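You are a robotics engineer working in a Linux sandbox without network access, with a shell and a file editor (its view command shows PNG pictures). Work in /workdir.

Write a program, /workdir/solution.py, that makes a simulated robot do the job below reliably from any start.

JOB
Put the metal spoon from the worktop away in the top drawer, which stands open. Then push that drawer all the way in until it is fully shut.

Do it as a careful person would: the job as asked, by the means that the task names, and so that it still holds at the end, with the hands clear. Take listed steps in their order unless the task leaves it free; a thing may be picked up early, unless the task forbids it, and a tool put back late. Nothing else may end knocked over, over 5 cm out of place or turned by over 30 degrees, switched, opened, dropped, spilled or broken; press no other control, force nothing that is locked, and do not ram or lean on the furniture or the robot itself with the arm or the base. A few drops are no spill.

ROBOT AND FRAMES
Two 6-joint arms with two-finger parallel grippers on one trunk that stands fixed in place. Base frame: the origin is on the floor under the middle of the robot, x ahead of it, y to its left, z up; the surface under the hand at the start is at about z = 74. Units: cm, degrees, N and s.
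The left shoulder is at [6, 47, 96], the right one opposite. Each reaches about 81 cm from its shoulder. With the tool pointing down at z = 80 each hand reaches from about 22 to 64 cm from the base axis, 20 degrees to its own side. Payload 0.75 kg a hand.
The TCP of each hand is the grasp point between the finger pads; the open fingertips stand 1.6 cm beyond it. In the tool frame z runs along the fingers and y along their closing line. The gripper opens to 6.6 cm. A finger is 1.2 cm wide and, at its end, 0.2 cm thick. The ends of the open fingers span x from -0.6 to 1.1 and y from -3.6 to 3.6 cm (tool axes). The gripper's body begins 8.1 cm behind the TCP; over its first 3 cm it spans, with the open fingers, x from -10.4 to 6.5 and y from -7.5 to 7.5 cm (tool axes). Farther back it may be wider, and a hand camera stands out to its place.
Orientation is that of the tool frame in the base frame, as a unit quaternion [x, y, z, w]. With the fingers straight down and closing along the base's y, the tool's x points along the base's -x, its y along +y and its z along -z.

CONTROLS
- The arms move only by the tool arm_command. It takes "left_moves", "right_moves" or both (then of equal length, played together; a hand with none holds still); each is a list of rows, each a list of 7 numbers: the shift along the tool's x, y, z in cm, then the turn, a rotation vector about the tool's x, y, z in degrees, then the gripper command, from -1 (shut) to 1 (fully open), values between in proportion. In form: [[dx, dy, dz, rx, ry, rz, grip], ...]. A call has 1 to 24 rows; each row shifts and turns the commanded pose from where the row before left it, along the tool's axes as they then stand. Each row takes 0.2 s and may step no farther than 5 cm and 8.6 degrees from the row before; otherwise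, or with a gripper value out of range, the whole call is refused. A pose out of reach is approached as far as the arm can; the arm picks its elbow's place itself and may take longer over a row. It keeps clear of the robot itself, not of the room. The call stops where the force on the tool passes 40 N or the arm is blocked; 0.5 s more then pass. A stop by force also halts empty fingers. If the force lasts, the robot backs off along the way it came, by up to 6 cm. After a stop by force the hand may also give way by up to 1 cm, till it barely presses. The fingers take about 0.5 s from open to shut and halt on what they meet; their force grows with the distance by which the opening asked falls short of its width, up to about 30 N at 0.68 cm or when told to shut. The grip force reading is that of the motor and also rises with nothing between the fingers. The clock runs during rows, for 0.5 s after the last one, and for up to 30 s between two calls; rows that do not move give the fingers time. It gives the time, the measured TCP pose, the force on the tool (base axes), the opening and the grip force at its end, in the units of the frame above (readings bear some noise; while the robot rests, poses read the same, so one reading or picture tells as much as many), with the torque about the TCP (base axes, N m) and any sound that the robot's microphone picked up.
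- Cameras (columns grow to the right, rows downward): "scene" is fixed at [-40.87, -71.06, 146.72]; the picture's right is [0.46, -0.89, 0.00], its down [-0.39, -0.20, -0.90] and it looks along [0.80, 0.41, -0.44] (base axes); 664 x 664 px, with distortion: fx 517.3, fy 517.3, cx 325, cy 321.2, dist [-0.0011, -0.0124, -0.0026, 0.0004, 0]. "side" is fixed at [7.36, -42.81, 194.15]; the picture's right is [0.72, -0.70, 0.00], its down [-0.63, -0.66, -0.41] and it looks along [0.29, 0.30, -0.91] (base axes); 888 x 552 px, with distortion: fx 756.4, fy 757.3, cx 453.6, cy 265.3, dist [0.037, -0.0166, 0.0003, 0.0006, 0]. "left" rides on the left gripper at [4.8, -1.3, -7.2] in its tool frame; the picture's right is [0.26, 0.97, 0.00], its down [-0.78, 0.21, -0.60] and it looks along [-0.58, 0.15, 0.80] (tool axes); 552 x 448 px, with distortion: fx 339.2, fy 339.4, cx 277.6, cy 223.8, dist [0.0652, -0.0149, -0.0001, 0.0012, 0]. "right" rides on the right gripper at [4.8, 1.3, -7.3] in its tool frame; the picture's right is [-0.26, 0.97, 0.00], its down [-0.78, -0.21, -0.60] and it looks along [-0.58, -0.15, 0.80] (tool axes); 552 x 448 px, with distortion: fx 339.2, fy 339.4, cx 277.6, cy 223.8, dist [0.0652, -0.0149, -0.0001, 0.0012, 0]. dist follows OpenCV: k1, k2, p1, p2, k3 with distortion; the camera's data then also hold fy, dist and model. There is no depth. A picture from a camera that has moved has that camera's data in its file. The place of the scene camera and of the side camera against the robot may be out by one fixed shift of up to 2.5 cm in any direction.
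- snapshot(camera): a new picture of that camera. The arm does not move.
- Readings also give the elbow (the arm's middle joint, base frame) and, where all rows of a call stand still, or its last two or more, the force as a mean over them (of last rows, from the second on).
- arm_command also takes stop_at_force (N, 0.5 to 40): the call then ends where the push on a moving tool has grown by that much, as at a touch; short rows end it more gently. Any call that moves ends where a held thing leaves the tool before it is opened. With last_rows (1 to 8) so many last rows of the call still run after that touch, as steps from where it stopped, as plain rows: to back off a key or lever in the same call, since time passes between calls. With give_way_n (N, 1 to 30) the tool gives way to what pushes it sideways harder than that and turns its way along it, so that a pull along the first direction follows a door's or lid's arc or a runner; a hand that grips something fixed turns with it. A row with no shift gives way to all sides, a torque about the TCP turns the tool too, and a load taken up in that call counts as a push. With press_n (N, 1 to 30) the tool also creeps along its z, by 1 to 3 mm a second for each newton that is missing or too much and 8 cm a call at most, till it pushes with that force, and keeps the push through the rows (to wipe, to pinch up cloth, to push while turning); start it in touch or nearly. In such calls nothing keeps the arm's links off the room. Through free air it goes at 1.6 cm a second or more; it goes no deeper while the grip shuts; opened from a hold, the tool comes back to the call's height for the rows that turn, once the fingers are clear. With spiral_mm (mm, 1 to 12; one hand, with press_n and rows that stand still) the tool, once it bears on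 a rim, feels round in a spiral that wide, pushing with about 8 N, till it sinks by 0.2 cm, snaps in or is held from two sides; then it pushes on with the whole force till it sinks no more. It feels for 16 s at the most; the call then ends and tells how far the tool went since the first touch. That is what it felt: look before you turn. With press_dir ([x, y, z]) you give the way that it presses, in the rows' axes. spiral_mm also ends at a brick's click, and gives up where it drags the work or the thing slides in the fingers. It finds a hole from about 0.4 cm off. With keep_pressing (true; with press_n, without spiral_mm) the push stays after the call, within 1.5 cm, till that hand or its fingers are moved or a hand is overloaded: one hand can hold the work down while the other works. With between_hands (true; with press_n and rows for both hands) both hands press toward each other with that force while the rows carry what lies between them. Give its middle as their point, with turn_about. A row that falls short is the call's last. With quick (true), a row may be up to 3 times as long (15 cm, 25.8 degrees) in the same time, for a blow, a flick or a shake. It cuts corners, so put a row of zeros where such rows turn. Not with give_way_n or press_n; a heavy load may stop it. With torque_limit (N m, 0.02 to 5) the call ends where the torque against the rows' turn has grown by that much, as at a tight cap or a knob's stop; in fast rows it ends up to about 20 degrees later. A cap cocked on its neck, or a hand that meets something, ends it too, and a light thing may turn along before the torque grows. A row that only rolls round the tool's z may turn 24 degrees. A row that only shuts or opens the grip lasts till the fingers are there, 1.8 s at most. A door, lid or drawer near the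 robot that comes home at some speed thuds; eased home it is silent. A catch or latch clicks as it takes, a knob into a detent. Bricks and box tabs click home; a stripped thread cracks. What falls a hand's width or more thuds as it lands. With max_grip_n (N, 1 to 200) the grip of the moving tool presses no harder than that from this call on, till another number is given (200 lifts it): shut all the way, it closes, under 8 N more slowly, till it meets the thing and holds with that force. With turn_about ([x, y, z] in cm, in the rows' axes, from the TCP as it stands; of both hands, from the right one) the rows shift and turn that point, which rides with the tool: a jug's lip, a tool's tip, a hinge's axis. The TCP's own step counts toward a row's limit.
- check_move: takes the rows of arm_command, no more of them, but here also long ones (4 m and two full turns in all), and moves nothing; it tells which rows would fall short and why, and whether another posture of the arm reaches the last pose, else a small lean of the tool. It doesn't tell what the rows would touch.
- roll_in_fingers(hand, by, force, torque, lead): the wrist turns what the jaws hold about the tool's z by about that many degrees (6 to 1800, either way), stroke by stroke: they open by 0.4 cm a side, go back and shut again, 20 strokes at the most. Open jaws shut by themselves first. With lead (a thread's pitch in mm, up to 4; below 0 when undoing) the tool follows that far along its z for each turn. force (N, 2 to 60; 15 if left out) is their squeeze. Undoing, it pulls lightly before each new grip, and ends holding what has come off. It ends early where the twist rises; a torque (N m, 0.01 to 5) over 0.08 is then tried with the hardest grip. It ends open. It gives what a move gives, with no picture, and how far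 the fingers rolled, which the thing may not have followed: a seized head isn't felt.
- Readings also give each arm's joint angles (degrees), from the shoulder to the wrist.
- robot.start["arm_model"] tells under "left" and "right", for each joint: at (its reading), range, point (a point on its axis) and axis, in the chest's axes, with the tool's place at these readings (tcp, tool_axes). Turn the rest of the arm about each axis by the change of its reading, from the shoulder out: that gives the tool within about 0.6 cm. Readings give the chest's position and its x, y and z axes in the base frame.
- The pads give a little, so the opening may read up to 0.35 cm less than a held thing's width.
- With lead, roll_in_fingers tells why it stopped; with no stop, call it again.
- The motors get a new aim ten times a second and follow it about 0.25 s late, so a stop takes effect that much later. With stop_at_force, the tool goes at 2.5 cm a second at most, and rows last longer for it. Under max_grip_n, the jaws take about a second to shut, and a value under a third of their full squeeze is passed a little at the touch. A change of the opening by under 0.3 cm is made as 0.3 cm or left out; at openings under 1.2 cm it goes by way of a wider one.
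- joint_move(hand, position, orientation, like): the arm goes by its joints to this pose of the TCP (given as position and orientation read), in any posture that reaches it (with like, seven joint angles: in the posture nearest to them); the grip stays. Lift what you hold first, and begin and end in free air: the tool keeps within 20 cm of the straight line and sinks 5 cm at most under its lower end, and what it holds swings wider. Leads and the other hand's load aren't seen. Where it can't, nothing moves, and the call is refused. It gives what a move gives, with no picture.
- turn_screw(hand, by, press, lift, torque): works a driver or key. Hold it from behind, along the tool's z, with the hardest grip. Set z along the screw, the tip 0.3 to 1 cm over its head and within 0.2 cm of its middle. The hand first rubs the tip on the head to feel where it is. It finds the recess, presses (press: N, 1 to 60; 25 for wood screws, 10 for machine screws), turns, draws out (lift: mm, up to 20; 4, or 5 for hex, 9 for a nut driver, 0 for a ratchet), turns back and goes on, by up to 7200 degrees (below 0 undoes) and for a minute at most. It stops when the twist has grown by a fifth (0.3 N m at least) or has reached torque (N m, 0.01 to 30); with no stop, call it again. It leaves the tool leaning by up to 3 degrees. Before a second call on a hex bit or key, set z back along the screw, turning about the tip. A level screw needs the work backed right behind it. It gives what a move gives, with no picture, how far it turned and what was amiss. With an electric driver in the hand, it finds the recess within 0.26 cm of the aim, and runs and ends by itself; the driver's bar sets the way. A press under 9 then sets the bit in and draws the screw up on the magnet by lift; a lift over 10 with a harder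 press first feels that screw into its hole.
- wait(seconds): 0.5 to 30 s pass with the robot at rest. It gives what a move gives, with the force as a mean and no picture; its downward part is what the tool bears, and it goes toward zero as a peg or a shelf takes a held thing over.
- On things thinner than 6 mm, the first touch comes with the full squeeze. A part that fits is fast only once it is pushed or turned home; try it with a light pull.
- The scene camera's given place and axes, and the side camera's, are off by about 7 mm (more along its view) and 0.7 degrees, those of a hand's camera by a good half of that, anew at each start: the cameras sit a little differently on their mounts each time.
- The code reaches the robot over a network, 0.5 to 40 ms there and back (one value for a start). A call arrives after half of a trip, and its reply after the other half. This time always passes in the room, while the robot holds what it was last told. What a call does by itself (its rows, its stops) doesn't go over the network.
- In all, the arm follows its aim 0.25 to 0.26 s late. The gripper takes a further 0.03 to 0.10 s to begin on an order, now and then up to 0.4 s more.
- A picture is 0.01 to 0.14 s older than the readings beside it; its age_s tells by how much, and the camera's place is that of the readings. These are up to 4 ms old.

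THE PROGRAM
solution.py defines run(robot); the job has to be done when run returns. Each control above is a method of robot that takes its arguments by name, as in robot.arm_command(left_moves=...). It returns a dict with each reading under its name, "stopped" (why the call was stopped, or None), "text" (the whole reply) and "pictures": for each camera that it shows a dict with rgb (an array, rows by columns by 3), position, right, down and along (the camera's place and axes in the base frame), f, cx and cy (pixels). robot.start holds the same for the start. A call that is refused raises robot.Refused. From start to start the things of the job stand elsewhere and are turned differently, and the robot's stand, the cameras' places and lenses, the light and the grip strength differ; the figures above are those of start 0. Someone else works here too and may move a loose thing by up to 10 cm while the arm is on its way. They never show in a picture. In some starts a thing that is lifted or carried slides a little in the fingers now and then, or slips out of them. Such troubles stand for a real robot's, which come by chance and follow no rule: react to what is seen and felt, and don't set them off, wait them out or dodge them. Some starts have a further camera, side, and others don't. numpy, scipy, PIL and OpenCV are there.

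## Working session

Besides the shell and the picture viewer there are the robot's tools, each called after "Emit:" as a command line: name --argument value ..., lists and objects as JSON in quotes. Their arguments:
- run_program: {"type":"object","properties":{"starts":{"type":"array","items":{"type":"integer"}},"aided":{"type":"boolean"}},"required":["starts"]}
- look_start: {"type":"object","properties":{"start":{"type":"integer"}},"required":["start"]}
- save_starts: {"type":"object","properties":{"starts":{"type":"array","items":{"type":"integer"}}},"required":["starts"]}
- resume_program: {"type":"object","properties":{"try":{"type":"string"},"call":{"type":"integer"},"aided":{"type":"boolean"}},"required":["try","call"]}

Start 0 reads:
clock: 0.0
left_position: [28.43, 5.7, 107.79]
left_orientation: [0.0, 1.0, 0.005, -0.004]
left_force: [-0.3, -1.6, 0.3]
left_wrist_torque: [0.05, 0.04, -0.01]
left_gripper_width: 6.59
left_finger_force: 0.0
left_joint angles: [61.5, 25.1, 0.0, 51.2, 0.1, 104.5, 61.4]
left_elbow: [14.71, 31.1, 120.61]
right_position: [23.96, -78.35, 110.51]
right_orientation: [0.0, 1.0, 0.007, -0.004]
right_force: [-0.7, 0.6, -0.4]
right_wrist_torque: [-0.02, -0.01, 0.04]
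right_gripper_width: 6.59
right_finger_force: 0.1
right_joint angles: [-60.2, 1.7, 0.0, 79.4, -0.1, 99.9, -60.2]
right_elbow: [9.39, -52.9, 125.81]
chest position: [-0.0, -0.03, 96.0]
chest axes: [[1.0, 0.0, 0.0], [0.0, 1.0, 0.0], [0.0, 0.0, 1.0]]
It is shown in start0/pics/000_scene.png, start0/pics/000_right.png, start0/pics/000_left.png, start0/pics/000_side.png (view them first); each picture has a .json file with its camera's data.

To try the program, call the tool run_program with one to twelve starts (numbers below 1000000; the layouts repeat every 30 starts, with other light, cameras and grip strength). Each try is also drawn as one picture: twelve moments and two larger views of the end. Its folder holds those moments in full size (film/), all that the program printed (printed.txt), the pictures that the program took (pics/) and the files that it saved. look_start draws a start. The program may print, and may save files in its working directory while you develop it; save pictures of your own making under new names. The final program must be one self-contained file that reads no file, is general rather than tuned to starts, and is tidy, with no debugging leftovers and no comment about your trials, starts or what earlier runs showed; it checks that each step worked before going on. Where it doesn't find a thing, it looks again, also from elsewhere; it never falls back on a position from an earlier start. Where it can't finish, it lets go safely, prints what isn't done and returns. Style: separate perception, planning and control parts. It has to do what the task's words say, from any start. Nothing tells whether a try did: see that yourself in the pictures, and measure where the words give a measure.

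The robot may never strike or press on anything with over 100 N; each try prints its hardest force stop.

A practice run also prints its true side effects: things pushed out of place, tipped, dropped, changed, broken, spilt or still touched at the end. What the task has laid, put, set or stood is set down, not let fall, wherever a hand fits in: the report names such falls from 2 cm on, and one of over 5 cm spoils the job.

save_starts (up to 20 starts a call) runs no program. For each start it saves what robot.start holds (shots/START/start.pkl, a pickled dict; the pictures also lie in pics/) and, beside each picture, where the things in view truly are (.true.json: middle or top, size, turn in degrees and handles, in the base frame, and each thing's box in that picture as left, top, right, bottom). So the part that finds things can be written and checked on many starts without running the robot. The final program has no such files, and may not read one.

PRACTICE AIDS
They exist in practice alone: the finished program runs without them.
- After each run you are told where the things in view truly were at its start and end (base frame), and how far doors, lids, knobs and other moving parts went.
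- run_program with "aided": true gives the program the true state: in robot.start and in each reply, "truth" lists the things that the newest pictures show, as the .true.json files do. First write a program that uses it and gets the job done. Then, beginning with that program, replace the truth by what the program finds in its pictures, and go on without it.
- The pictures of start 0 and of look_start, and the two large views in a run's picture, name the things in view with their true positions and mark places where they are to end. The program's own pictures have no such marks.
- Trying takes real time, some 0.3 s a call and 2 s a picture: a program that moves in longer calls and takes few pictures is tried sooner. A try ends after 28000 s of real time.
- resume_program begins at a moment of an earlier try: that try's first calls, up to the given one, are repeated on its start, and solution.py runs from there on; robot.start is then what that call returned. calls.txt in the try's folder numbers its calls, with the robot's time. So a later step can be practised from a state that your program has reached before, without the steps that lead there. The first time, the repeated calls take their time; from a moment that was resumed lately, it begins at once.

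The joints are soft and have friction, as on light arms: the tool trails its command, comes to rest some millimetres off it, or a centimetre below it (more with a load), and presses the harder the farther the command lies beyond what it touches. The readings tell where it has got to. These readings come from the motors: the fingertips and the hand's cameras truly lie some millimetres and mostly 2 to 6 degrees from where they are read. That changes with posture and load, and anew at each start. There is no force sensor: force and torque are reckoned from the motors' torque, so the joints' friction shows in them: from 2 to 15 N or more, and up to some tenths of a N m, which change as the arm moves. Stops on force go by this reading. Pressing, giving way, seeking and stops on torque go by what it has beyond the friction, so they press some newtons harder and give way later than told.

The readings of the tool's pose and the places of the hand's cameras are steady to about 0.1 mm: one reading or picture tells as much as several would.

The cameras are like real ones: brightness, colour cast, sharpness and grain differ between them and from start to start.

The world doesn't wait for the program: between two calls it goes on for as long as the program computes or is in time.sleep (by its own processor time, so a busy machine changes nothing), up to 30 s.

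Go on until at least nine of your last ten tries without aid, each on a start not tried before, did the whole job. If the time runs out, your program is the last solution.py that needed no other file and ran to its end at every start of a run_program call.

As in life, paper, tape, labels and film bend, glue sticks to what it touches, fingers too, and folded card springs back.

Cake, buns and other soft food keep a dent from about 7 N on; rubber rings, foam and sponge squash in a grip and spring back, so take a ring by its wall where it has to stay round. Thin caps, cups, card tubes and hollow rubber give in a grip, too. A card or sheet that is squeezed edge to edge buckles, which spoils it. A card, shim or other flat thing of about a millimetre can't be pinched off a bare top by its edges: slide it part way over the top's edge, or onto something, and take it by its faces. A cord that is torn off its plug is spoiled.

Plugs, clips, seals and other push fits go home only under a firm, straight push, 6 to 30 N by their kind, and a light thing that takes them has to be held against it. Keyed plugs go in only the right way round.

```bash
cd /workdir; ls -laR . | head -50; for f in start0/pics/*.json; do echo $f; cat $f; echo; done; nproc; free -g; python3 -V
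```

```text
.:
total 16
drwxr-xr-x  4 agent agent 4096 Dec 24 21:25 .
drwxr-xr-x 22 root  root  4096 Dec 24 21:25 ..
drwxr-xr-x  2 agent agent 4096 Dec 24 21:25 pics
drwxr-xr-x  3 agent agent 4096 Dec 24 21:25 start0

./pics:
total 8
drwxr-xr-x 2 agent agent 4096 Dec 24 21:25 .
drwxr-xr-x 4 agent agent 4096 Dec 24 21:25 ..

./start0:
total 12
drwxr-xr-x 3 agent agent 4096 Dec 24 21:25 .
drwxr-xr-x 4 agent agent 4096 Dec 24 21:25 ..
drwxr-xr-x 2 agent agent 4096 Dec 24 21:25 pics

./start0/pics:
total 1552
drwxr-xr-x 2 agent agent   4096 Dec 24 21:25 .
drwxr-xr-x 3 agent agent   4096 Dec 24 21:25 ..
-rw-r--r-- 1 agent agent    273 Jan  1  1970 000_left.json
-rw-r--r-- 1 agent agent 237602 Jan  1  1970 000_left.png
-rw-r--r-- 1 agent agent    276 Jan  1  1970 000_right.json
-rw-r--r-- 1 agent agent 310957 Jan  1  1970 000_right.png
-rw-r--r-- 1 agent agent    274 Jan  1  1970 000_scene.json
-rw-r--r-- 1 agent agent 424627 Jan  1  1970 000_scene.png
-rw-r--r-- 1 agent agent    272 Jan  1  1970 000_side.json
-rw-r--r-- 1 agent agent 582376 Jan  1  1970 000_side.png
start0/pics/000_left.json
{"position": [23.67, 4.45, 115.06], "right": [-0.2545, 0.967, 0.0124], "down": [0.7803, 0.1977, 0.5934], "along": [0.5713, 0.1607, -0.8048], "f": 339.2, "cx": 277.6, "cy": 223.8, "fy": 339.4, "dist": [0.0652, -0.0149, -0.0001, 0.0012, 0], "model": "radial", "age_s": 0.047}
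start0/pics/000_right.json
{"position": [19.2, -77.19, 117.71], "right": [0.2581, 0.9661, 0.0116], "down": [0.7807, -0.2156, 0.5865], "along": [0.5691, -0.1423, -0.8099], "f": 339.2, "cx": 277.6, "cy": 223.8, "fy": 339.4, "dist": [0.0652, -0.0149, -0.0001, 0.0012, 0], "model": "radial", "age_s": 0.049}
start0/pics/000_scene.json
{"position": [-40.87, -71.06, 146.72], "right": [0.456, -0.89, 0.0], "down": [-0.3901, -0.1999, -0.8988], "along": [0.7999, 0.4098, -0.4383], "f": 517.3, "cx": 325.0, "cy": 321.2, "fy": 517.3, "dist": [-0.0011, -0.0124, -0.0026, 0.0004, 0], "model": "radial", "age_s": 0.08}
start0/pics/000_side.json
{"position": [7.36, -42.81, 194.15], "right": [0.7189, -0.6951, 0.0], "down": [-0.6333, -0.655, -0.4123], "along": [0.2866, 0.2964, -0.9111], "f": 756.4, "cx": 453.6, "cy": 265.3, "fy": 757.3, "dist": [0.037, -0.0166, 0.0003, 0.0006, 0], "model": "radial", "age_s": 0.106}
2
               total        used        free      shared  buff/cache   available
Mem:               3           0           3           0           0           3
Swap:              0           0           0
Python 3.13.15
```

View /workdir/start0/pics/000_scene.png

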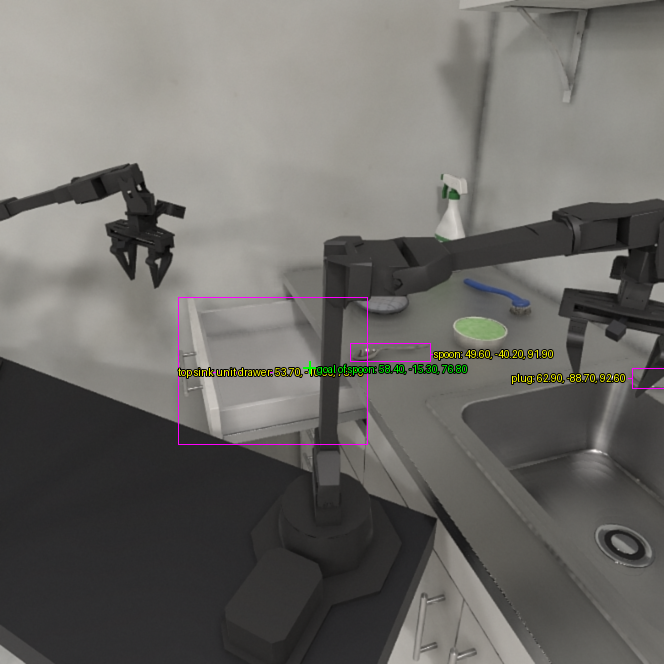

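View /workdir/start0/pics/000_side.png

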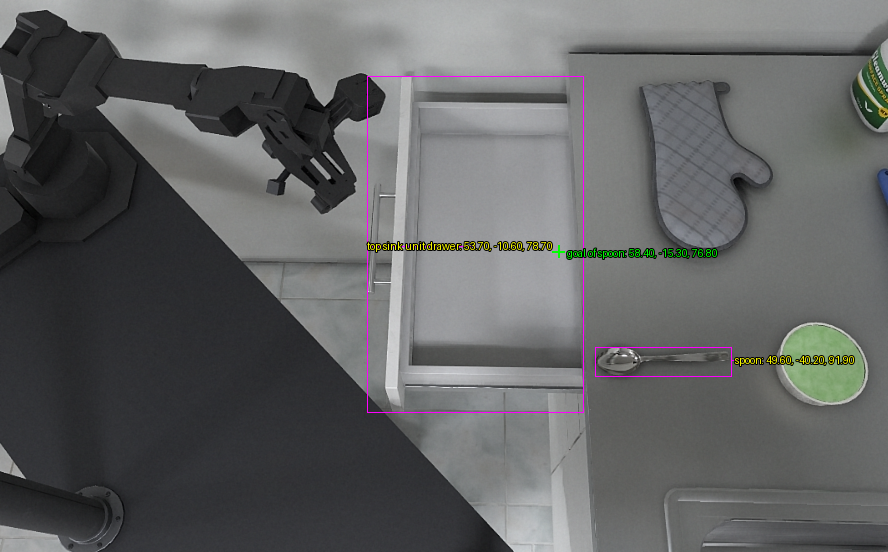

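View /workdir/start0/pics/000_left.png

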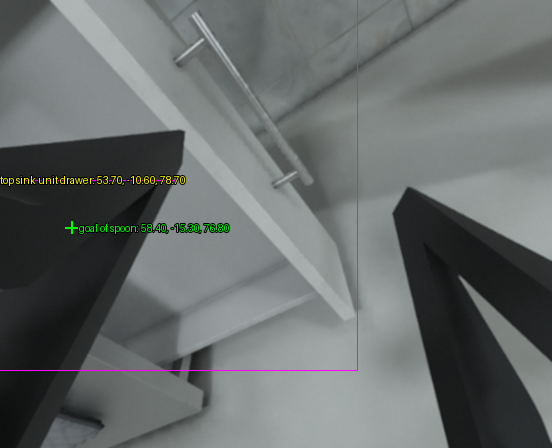

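View /workdir/start0/pics/000_right.png

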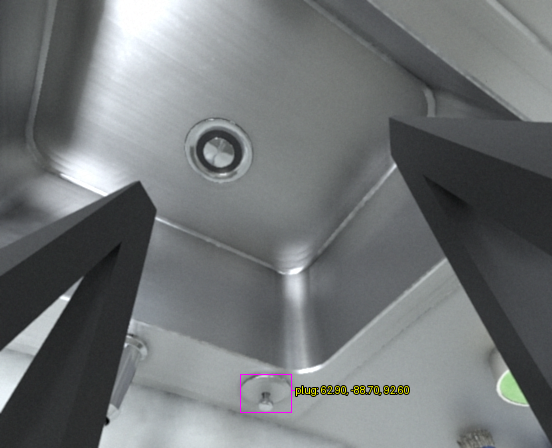

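Emit:
save_starts --starts '[0,1,2,3,4,5,6,7,8,9,10,11,12,13,14,15,16,17,18,19]'

```text
shots/0: start.pkl, pics/000_scene.true.json, pics/000_right.true.json, pics/000_left.true.json, pics/000_side.true.json
shots/1: start.pkl, pics/000_scene.true.json, pics/000_right.true.json, pics/000_left.true.json, pics/000_side.true.json
shots/2: start.pkl, pics/000_scene.true.json, pics/000_right.true.json, pics/000_left.true.json, pics/000_side.true.json
shots/3: start.pkl, pics/000_scene.true.json, pics/000_right.true.json, pics/000_left.true.json, pics/000_side.true.json
shots/4: start.pkl, pics/000_scene.true.json, pics/000_right.true.json, pics/000_left.true.json, pics/000_side.true.json
shots/5: start.pkl, pics/000_scene.true.json, pics/000_right.true.json, pics/000_left.true.json, pics/000_side.true.json
shots/6: start.pkl, pics/000_scene.true.json, pics/000_right.true.json, pics/000_left.true.json, pics/000_side.true.json
shots/7: start.pkl, pics/000_scene.true.json, pics/000_right.true.json, pics/000_left.true.json, pics/000_side.true.json
shots/8: start.pkl, pics/000_scene.true.json, pics/000_right.true.json, pics/000_left.true.json, pics/000_side.true.json
shots/9: start.pkl, pics/000_scene.true.json, pics/000_right.true.json, pics/000_left.true.json, pics/000_side.true.json
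shots/10: start.pkl, pics/000_scene.true.json, pics/000_right.true.json, pics/000_left.true.json, pics/000_side.true.json
shots/11: start.pkl, pics/000_scene.true.json, pics/000_right.true.json, pics/000_left.true.json, pics/000_side.true.json
shots/12: start.pkl, pics/000_scene.true.json, pics/000_right.true.json, pics/000_left.true.json, pics/000_side.true.json
shots/13: start.pkl, pics/000_scene.true.json, pics/000_right.true.json, pics/000_left.true.json, pics/000_side.true.json
shots/14: start.pkl, pics/000_scene.true.json, pics/000_right.true.json, pics/000_left.true.json, pics/000_side.true.json
shots/15: start.pkl, pics/000_scene.true.json, pics/000_right.true.json, pics/000_left.true.json, pics/000_side.true.json
shots/16: start.pkl, pics/000_scene.true.json, pics/000_right.true.json, pics/000_left.true.json, pics/000_side.true.json
shots/17: start.pkl, pics/000_scene.true.json, pics/000_right.true.json, pics/000_left.true.json, pics/000_side.true.json
shots/18: start.pkl, pics/000_scene.true.json, pics/000_right.true.json, pics/000_left.true.json, pics/000_side.true.json
shots/19: start.pkl, pics/000_scene.true.json, pics/000_right.true.json, pics/000_left.true.json, pics/000_side.true.json
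```

```bash
cd /workdir; ls shots/*/pics | head -40; for f in shots/0/pics/*.true.json; do echo $f; cat $f; echo; done; python3 -c "
import pickle
s=pickle.load(open('shots/0/start.pkl','rb'))
for k,v in s.items():
    if k=='pictures':
        for c,p in v.items(): print(c,{kk:(vv if kk!='rgb' else vv.shape) for kk,vv in p.items()})
    else: print(k,':',v)
"; pip list 2>/dev/null
```

```text
shots/0/pics:
000_left.json
000_left.png
000_left.true.json
000_right.json
000_right.png
000_right.true.json
000_scene.json
000_scene.png
000_scene.true.json
000_side.json
000_side.png
000_side.true.json

shots/1/pics:
000_left.json
000_left.png
000_left.true.json
000_right.json
000_right.png
000_right.true.json
000_scene.json
000_scene.png
000_scene.true.json
000_side.json
000_side.png
000_side.true.json

shots/10/pics:
000_left.json
000_left.png
000_left.true.json
000_right.json
000_right.png
000_right.true.json
000_scene.json
000_scene.png
000_scene.true.json
000_side.json
000_side.png
shots/0/pics/000_left.true.json
{"time_s": 0.0, "things": [{"name": "spoon", "centre": [49.6, -40.2, 91.9], "size": [18.9, 3.9, 1.8], "yaw": 140.0, "tilt": 0, "foot_top_z": [91.0, 92.8], "handles": [[51.7, -41.8, 91.8]]}, {"name": "top sink unit drawer inside", "top": [58.4, -15.3, 76.8], "size": [46.1, 48.6], "yaw": -135.0}, {"name": "top sink unit drawer", "centre": [53.7, -10.6, 78.7], "handles": [[36.4, 6.7, 80.5]], "moves": "slides", "axis": [-0.71, 0.71, 0.0], "now": 32.0, "shut_open": [0.0, 47.5], "box": [-7, -8, 357, 370]}, {"name": "plug", "centre": [62.9, -88.7, 92.6], "size": [6.8, 6.8, 2.7], "yaw": -135.0, "tilt": 0, "foot_top_z": [91.2, 93.9], "handles": [[62.9, -88.7, 93.5]]}]}
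shots/0/pics/000_right.true.json
{"time_s": 0.0, "things": [{"name": "spoon", "centre": [49.6, -40.2, 91.9], "size": [18.9, 3.9, 1.8], "yaw": 140.0, "tilt": 0, "foot_top_z": [91.0, 92.8], "handles": [[51.7, -41.8, 91.8]]}, {"name": "top sink unit drawer inside", "top": [58.4, -15.3, 76.8], "size": [46.1, 48.6], "yaw": -135.0}, {"name": "top sink unit drawer", "centre": [53.7, -10.6, 78.7], "handles": [[36.4, 6.7, 80.5]], "moves": "slides", "axis": [-0.71, 0.71, 0.0], "now": 32.0, "shut_open": [0.0, 47.5]}, {"name": "plug", "centre": [62.9, -88.7, 92.6], "size": [6.8, 6.8, 2.7], "yaw": -135.0, "tilt": 0, "foot_top_z": [91.2, 93.9], "handles": [[62.9, -88.7, 93.5]], "box": [240, 374, 291, 412]}]}
shots/0/pics/000_scene.true.json
{"time_s": 0.0, "things": [{"name": "spoon", "centre": [49.6, -40.2, 91.9], "size": [18.9, 3.9, 1.8], "yaw": 140.0, "tilt": 0, "foot_top_z": [91.0, 92.8], "handles": [[51.7, -41.8, 91.8]], "box": [350, 343, 430, 361]}, {"name": "top sink unit drawer inside", "top": [58.4, -15.3, 76.8], "size": [46.1, 48.6], "yaw": -135.0}, {"name": "top sink unit drawer", "centre": [53.7, -10.6, 78.7], "handles": [[36.4, 6.7, 80.5]], "moves": "slides", "axis": [-0.71, 0.71, 0.0], "now": 32.0, "shut_open": [0.0, 47.5], "box": [178, 297, 367, 444]}, {"name": "plug", "centre": [62.9, -88.7, 92.6], "size": [6.8, 6.8, 2.7], "yaw": -135.0, "tilt": 0, "foot_top_z": [91.2, 93.9], "handles": [[62.9, -88.7, 93.5]], "box": [632, 368, 672, 388]}]}
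shots/0/pics/000_side.true.json
{"time_s": 0.0, "things": [{"name": "spoon", "centre": [49.6, -40.2, 91.9], "size": [18.9, 3.9, 1.8], "yaw": 140.0, "tilt": 0, "foot_top_z": [91.0, 92.8], "handles": [[51.7, -41.8, 91.8]], "box": [595, 347, 731, 376]}, {"name": "top sink unit drawer inside", "top": [58.4, -15.3, 76.8], "size": [46.1, 48.6], "yaw": -135.0}, {"name": "top sink unit drawer", "centre": [53.7, -10.6, 78.7], "handles": [[36.4, 6.7, 80.5]], "moves": "slides", "axis": [-0.71, 0.71, 0.0], "now": 32.0, "shut_open": [0.0, 47.5], "box": [367, 76, 583, 412]}, {"name": "plug", "centre": [62.9, -88.7, 92.6], "size": [6.8, 6.8, 2.7], "yaw": -135.0, "tilt": 0, "foot_top_z": [91.2, 93.9], "handles": [[62.9, -88.7, 93.5]]}]}
stopped : None
text : clock: 0.0
left_position: [28.43, 5.7, 107.79]
left_orientation: [0.0, 1.0, 0.005, -0.004]
left_force: [-0.3, -1.6, 0.3]
left_wrist_torque: [0.05, 0.04, -0.01]
left_gripper_width: 6.59
left_finger_force: 0.0
left_joint angles: [61.5, 25.1, 0.0, 51.2, 0.1, 104.5, 61.4]
left_elbow: [14.71, 31.1, 120.61]
right_position: [23.96, -78.35, 110.51]
right_orientation: [0.0, 1.0, 0.007, -0.004]
right_force: [-0.7, 0.6, -0.4]
right_wrist_torque: [-0.02, -0.01, 0.04]
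right_gripper_width: 6.59
right_finger_force: 0.1
right_joint angles: [-60.2, 1.7, 0.0, 79.4, -0.1, 99.9, -60.2]
right_elbow: [9.39, -52.9, 125.81]
chest position: [-0.0, -0.03, 96.0]
chest axes: [[1.0, 0.0, 0.0], [0.0, 1.0, 0.0], [0.0, 0.0, 1.0]]
clock : 0.0
left_position : [28.43, 5.7, 107.79]
left_orientation : [0.0, 1.0, 0.005, -0.004]
left_force : [-0.3, -1.6, 0.3]
left_wrist_torque : [0.05, 0.04, -0.01]
left_gripper_width : 6.59
left_finger_force : 0.0
left_joint angles : [61.5, 25.1, 0.0, 51.2, 0.1, 104.5, 61.4]
left_elbow : [14.71, 31.1, 120.61]
right_position : [23.96, -78.35, 110.51]
right_orientation : [0.0, 1.0, 0.007, -0.004]
right_force : [-0.7, 0.6, -0.4]
right_wrist_torque : [-0.02, -0.01, 0.04]
right_gripper_width : 6.59
right_finger_force : 0.1
right_joint angles : [-60.2, 1.7, 0.0, 79.4, -0.1, 99.9, -60.2]
right_elbow : [9.39, -52.9, 125.81]
chest position : [-0.0, -0.03, 96.0]
chest axes : [[1.0, 0.0, 0.0], [0.0, 1.0, 0.0], [0.0, 0.0, 1.0]]
scene {'position': array([-40.87, -71.06, 146.72]), 'right': array([ 0.456, -0.89 ,  0.   ]), 'down': array([-0.3901, -0.1999, -0.8988]), 'along': array([ 0.7999,  0.4098, -0.4383]), 'f': 517.3, 'cx': 325.0, 'cy': 321.2, 'fy': 517.3, 'dist': array([-0.0011, -0.0124, -0.0026,  0.0004,  0.    ]), 'model': 'radial', 'age_s': 0.08, 'rgb': (664, 664, 3)}
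right {'position': array([ 19.2 , -77.19, 117.71]), 'right': array([0.2581, 0.9661, 0.0116]), 'down': array([ 0.7807, -0.2156,  0.5865]), 'along': array([ 0.5691, -0.1423, -0.8099]), 'f': 339.2, 'cx': 277.6, 'cy': 223.8, 'fy': 339.4, 'dist': array([ 0.0652, -0.0149, -0.0001,  0.0012,  0.    ]), 'model': 'radial', 'age_s': 0.049, 'rgb': (448, 552, 3)}
left {'position': array([ 23.67,   4.45, 115.06]), 'right': array([-0.2545,  0.967 ,  0.0124]), 'down': array([0.7803, 0.1977, 0.5934]), 'along': array([ 0.5713,  0.1607, -0.8048]), 'f': 339.2, 'cx': 277.6, 'cy': 223.8, 'fy': 339.4, 'dist': array([ 0.0652, -0.0149, -0.0001,  0.0012,  0.    ]), 'model': 'radial', 'age_s': 0.047, 'rgb': (448, 552, 3)}
side {'position': array([  7.36, -42.81, 194.15]), 'right': array([ 0.7189, -0.6951,  0.    ]), 'down': array([-0.6333, -0.655 , -0.4123]), 'along': array([ 0.2866,  0.2964, -0.9111]), 'f': 756.4, 'cx': 453.6, 'cy': 265.3, 'fy': 757.3, 'dist': array([ 0.037 , -0.0166,  0.0003,  0.0006,  0.    ]), 'model': 'radial', 'age_s': 0.106, 'rgb': (552, 888, 3)}
arm_model : {'left': {'at': [61.46, 25.08, 0.0, 51.18, 0.09, 104.46, 61.43], 'range': [[-175.0, 175.0], [-104.0, 70.0], [0.0, 0.0], [2.0, 178.0], [-175.0, 175.0], [-105.0, 126.0], [-175.0, 175.0]], 'point': [[6.0, 47.0, -4.8], [6.0, 47.0, 0.0], [6.0, 47.0, 0.0], [14.65, 31.09, 24.65], [23.93, 14.02, 29.4], [28.57, 5.49, 31.77], [28.5, 5.6, 21.3]], 'axis': [[0.0, 0.0, -1.0], [0.8785, 0.4777, 0.0], [0.0, 0.0, 0.0], [0.8785, 0.4777, 0.0], [-0.4641, 0.8534, -0.2374], [0.8787, 0.4774, -0.0015], [0.0074, -0.0104, 0.9999]], 'slides': [False, False, False, False, False, False, False], 'tcp': [28.43, 5.7, 11.8], 'tool_axes': [[-1.0, 0.0002, 0.0066], [0.0002, 0.9999, 0.0104], [-0.0066, 0.0104, -0.9999]]}, 'right': {'at': [-60.17, 1.7, 0.0, 79.38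, -0.07, 99.89, -60.2], 'range': [[-175.0, 175.0], [-104.0, 70.0], [0.0, 0.0], [2.0, 178.0], [-175.0, 175.0], [-105.0, 126.0], [-175.0, 175.0]], 'point': [[6.0, -47.0, -4.81], [6.0, -47.0, 0.0], [6.0, -47.0, 0.0], [9.4, -52.93, 29.81], [19.23, -70.07, 32.91], [24.14, -78.64, 34.47], [24.04, -78.5, 23.99]], 'axis': [[0.0, 0.0, 1.0], [0.8675, 0.4974, 0.0], [0.0, 0.0, 0.0], [0.8675, 0.4974, 0.0], [0.4914, -0.857, 0.1552], [0.8676, 0.4972, -0.0012], [-0.0094, 0.0141, -0.9999]], 'slides': [False, False, False, False, False, False, False], 'tcp': [23.96, -78.36, 14.49], 'tool_axes': [[-1.0, 0.0005, 0.0086], [0.0006, 0.9999, 0.0141], [-0.0086, 0.0141, -0.9999]]}}
```

Emit:
save_starts --starts '[20,21,22,23,24,25,26,27,28,29]'

```text
shots/20: start.pkl, pics/000_scene.true.json, pics/000_right.true.json, pics/000_left.true.json, pics/000_side.true.json
shots/21: start.pkl, pics/000_scene.true.json, pics/000_right.true.json, pics/000_left.true.json, pics/000_side.true.json
shots/22: start.pkl, pics/000_scene.true.json, pics/000_right.true.json, pics/000_left.true.json, pics/000_side.true.json
shots/23: start.pkl, pics/000_scene.true.json, pics/000_right.true.json, pics/000_left.true.json, pics/000_side.true.json
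shots/24: start.pkl, pics/000_scene.true.json, pics/000_right.true.json, pics/000_left.true.json, pics/000_side.true.json
shots/25: start.pkl, pics/000_scene.true.json, pics/000_right.true.json, pics/000_left.true.json, pics/000_side.true.json
shots/26: start.pkl, pics/000_scene.true.json, pics/000_right.true.json, pics/000_left.true.json, pics/000_side.true.json
shots/27: start.pkl, pics/000_scene.true.json, pics/000_right.true.json, pics/000_left.true.json, pics/000_side.true.json
shots/28: start.pkl, pics/000_scene.true.json, pics/000_right.true.json, pics/000_left.true.json, pics/000_side.true.json
shots/29: start.pkl, pics/000_scene.true.json, pics/000_right.true.json, pics/000_left.true.json, pics/000_side.true.json
```

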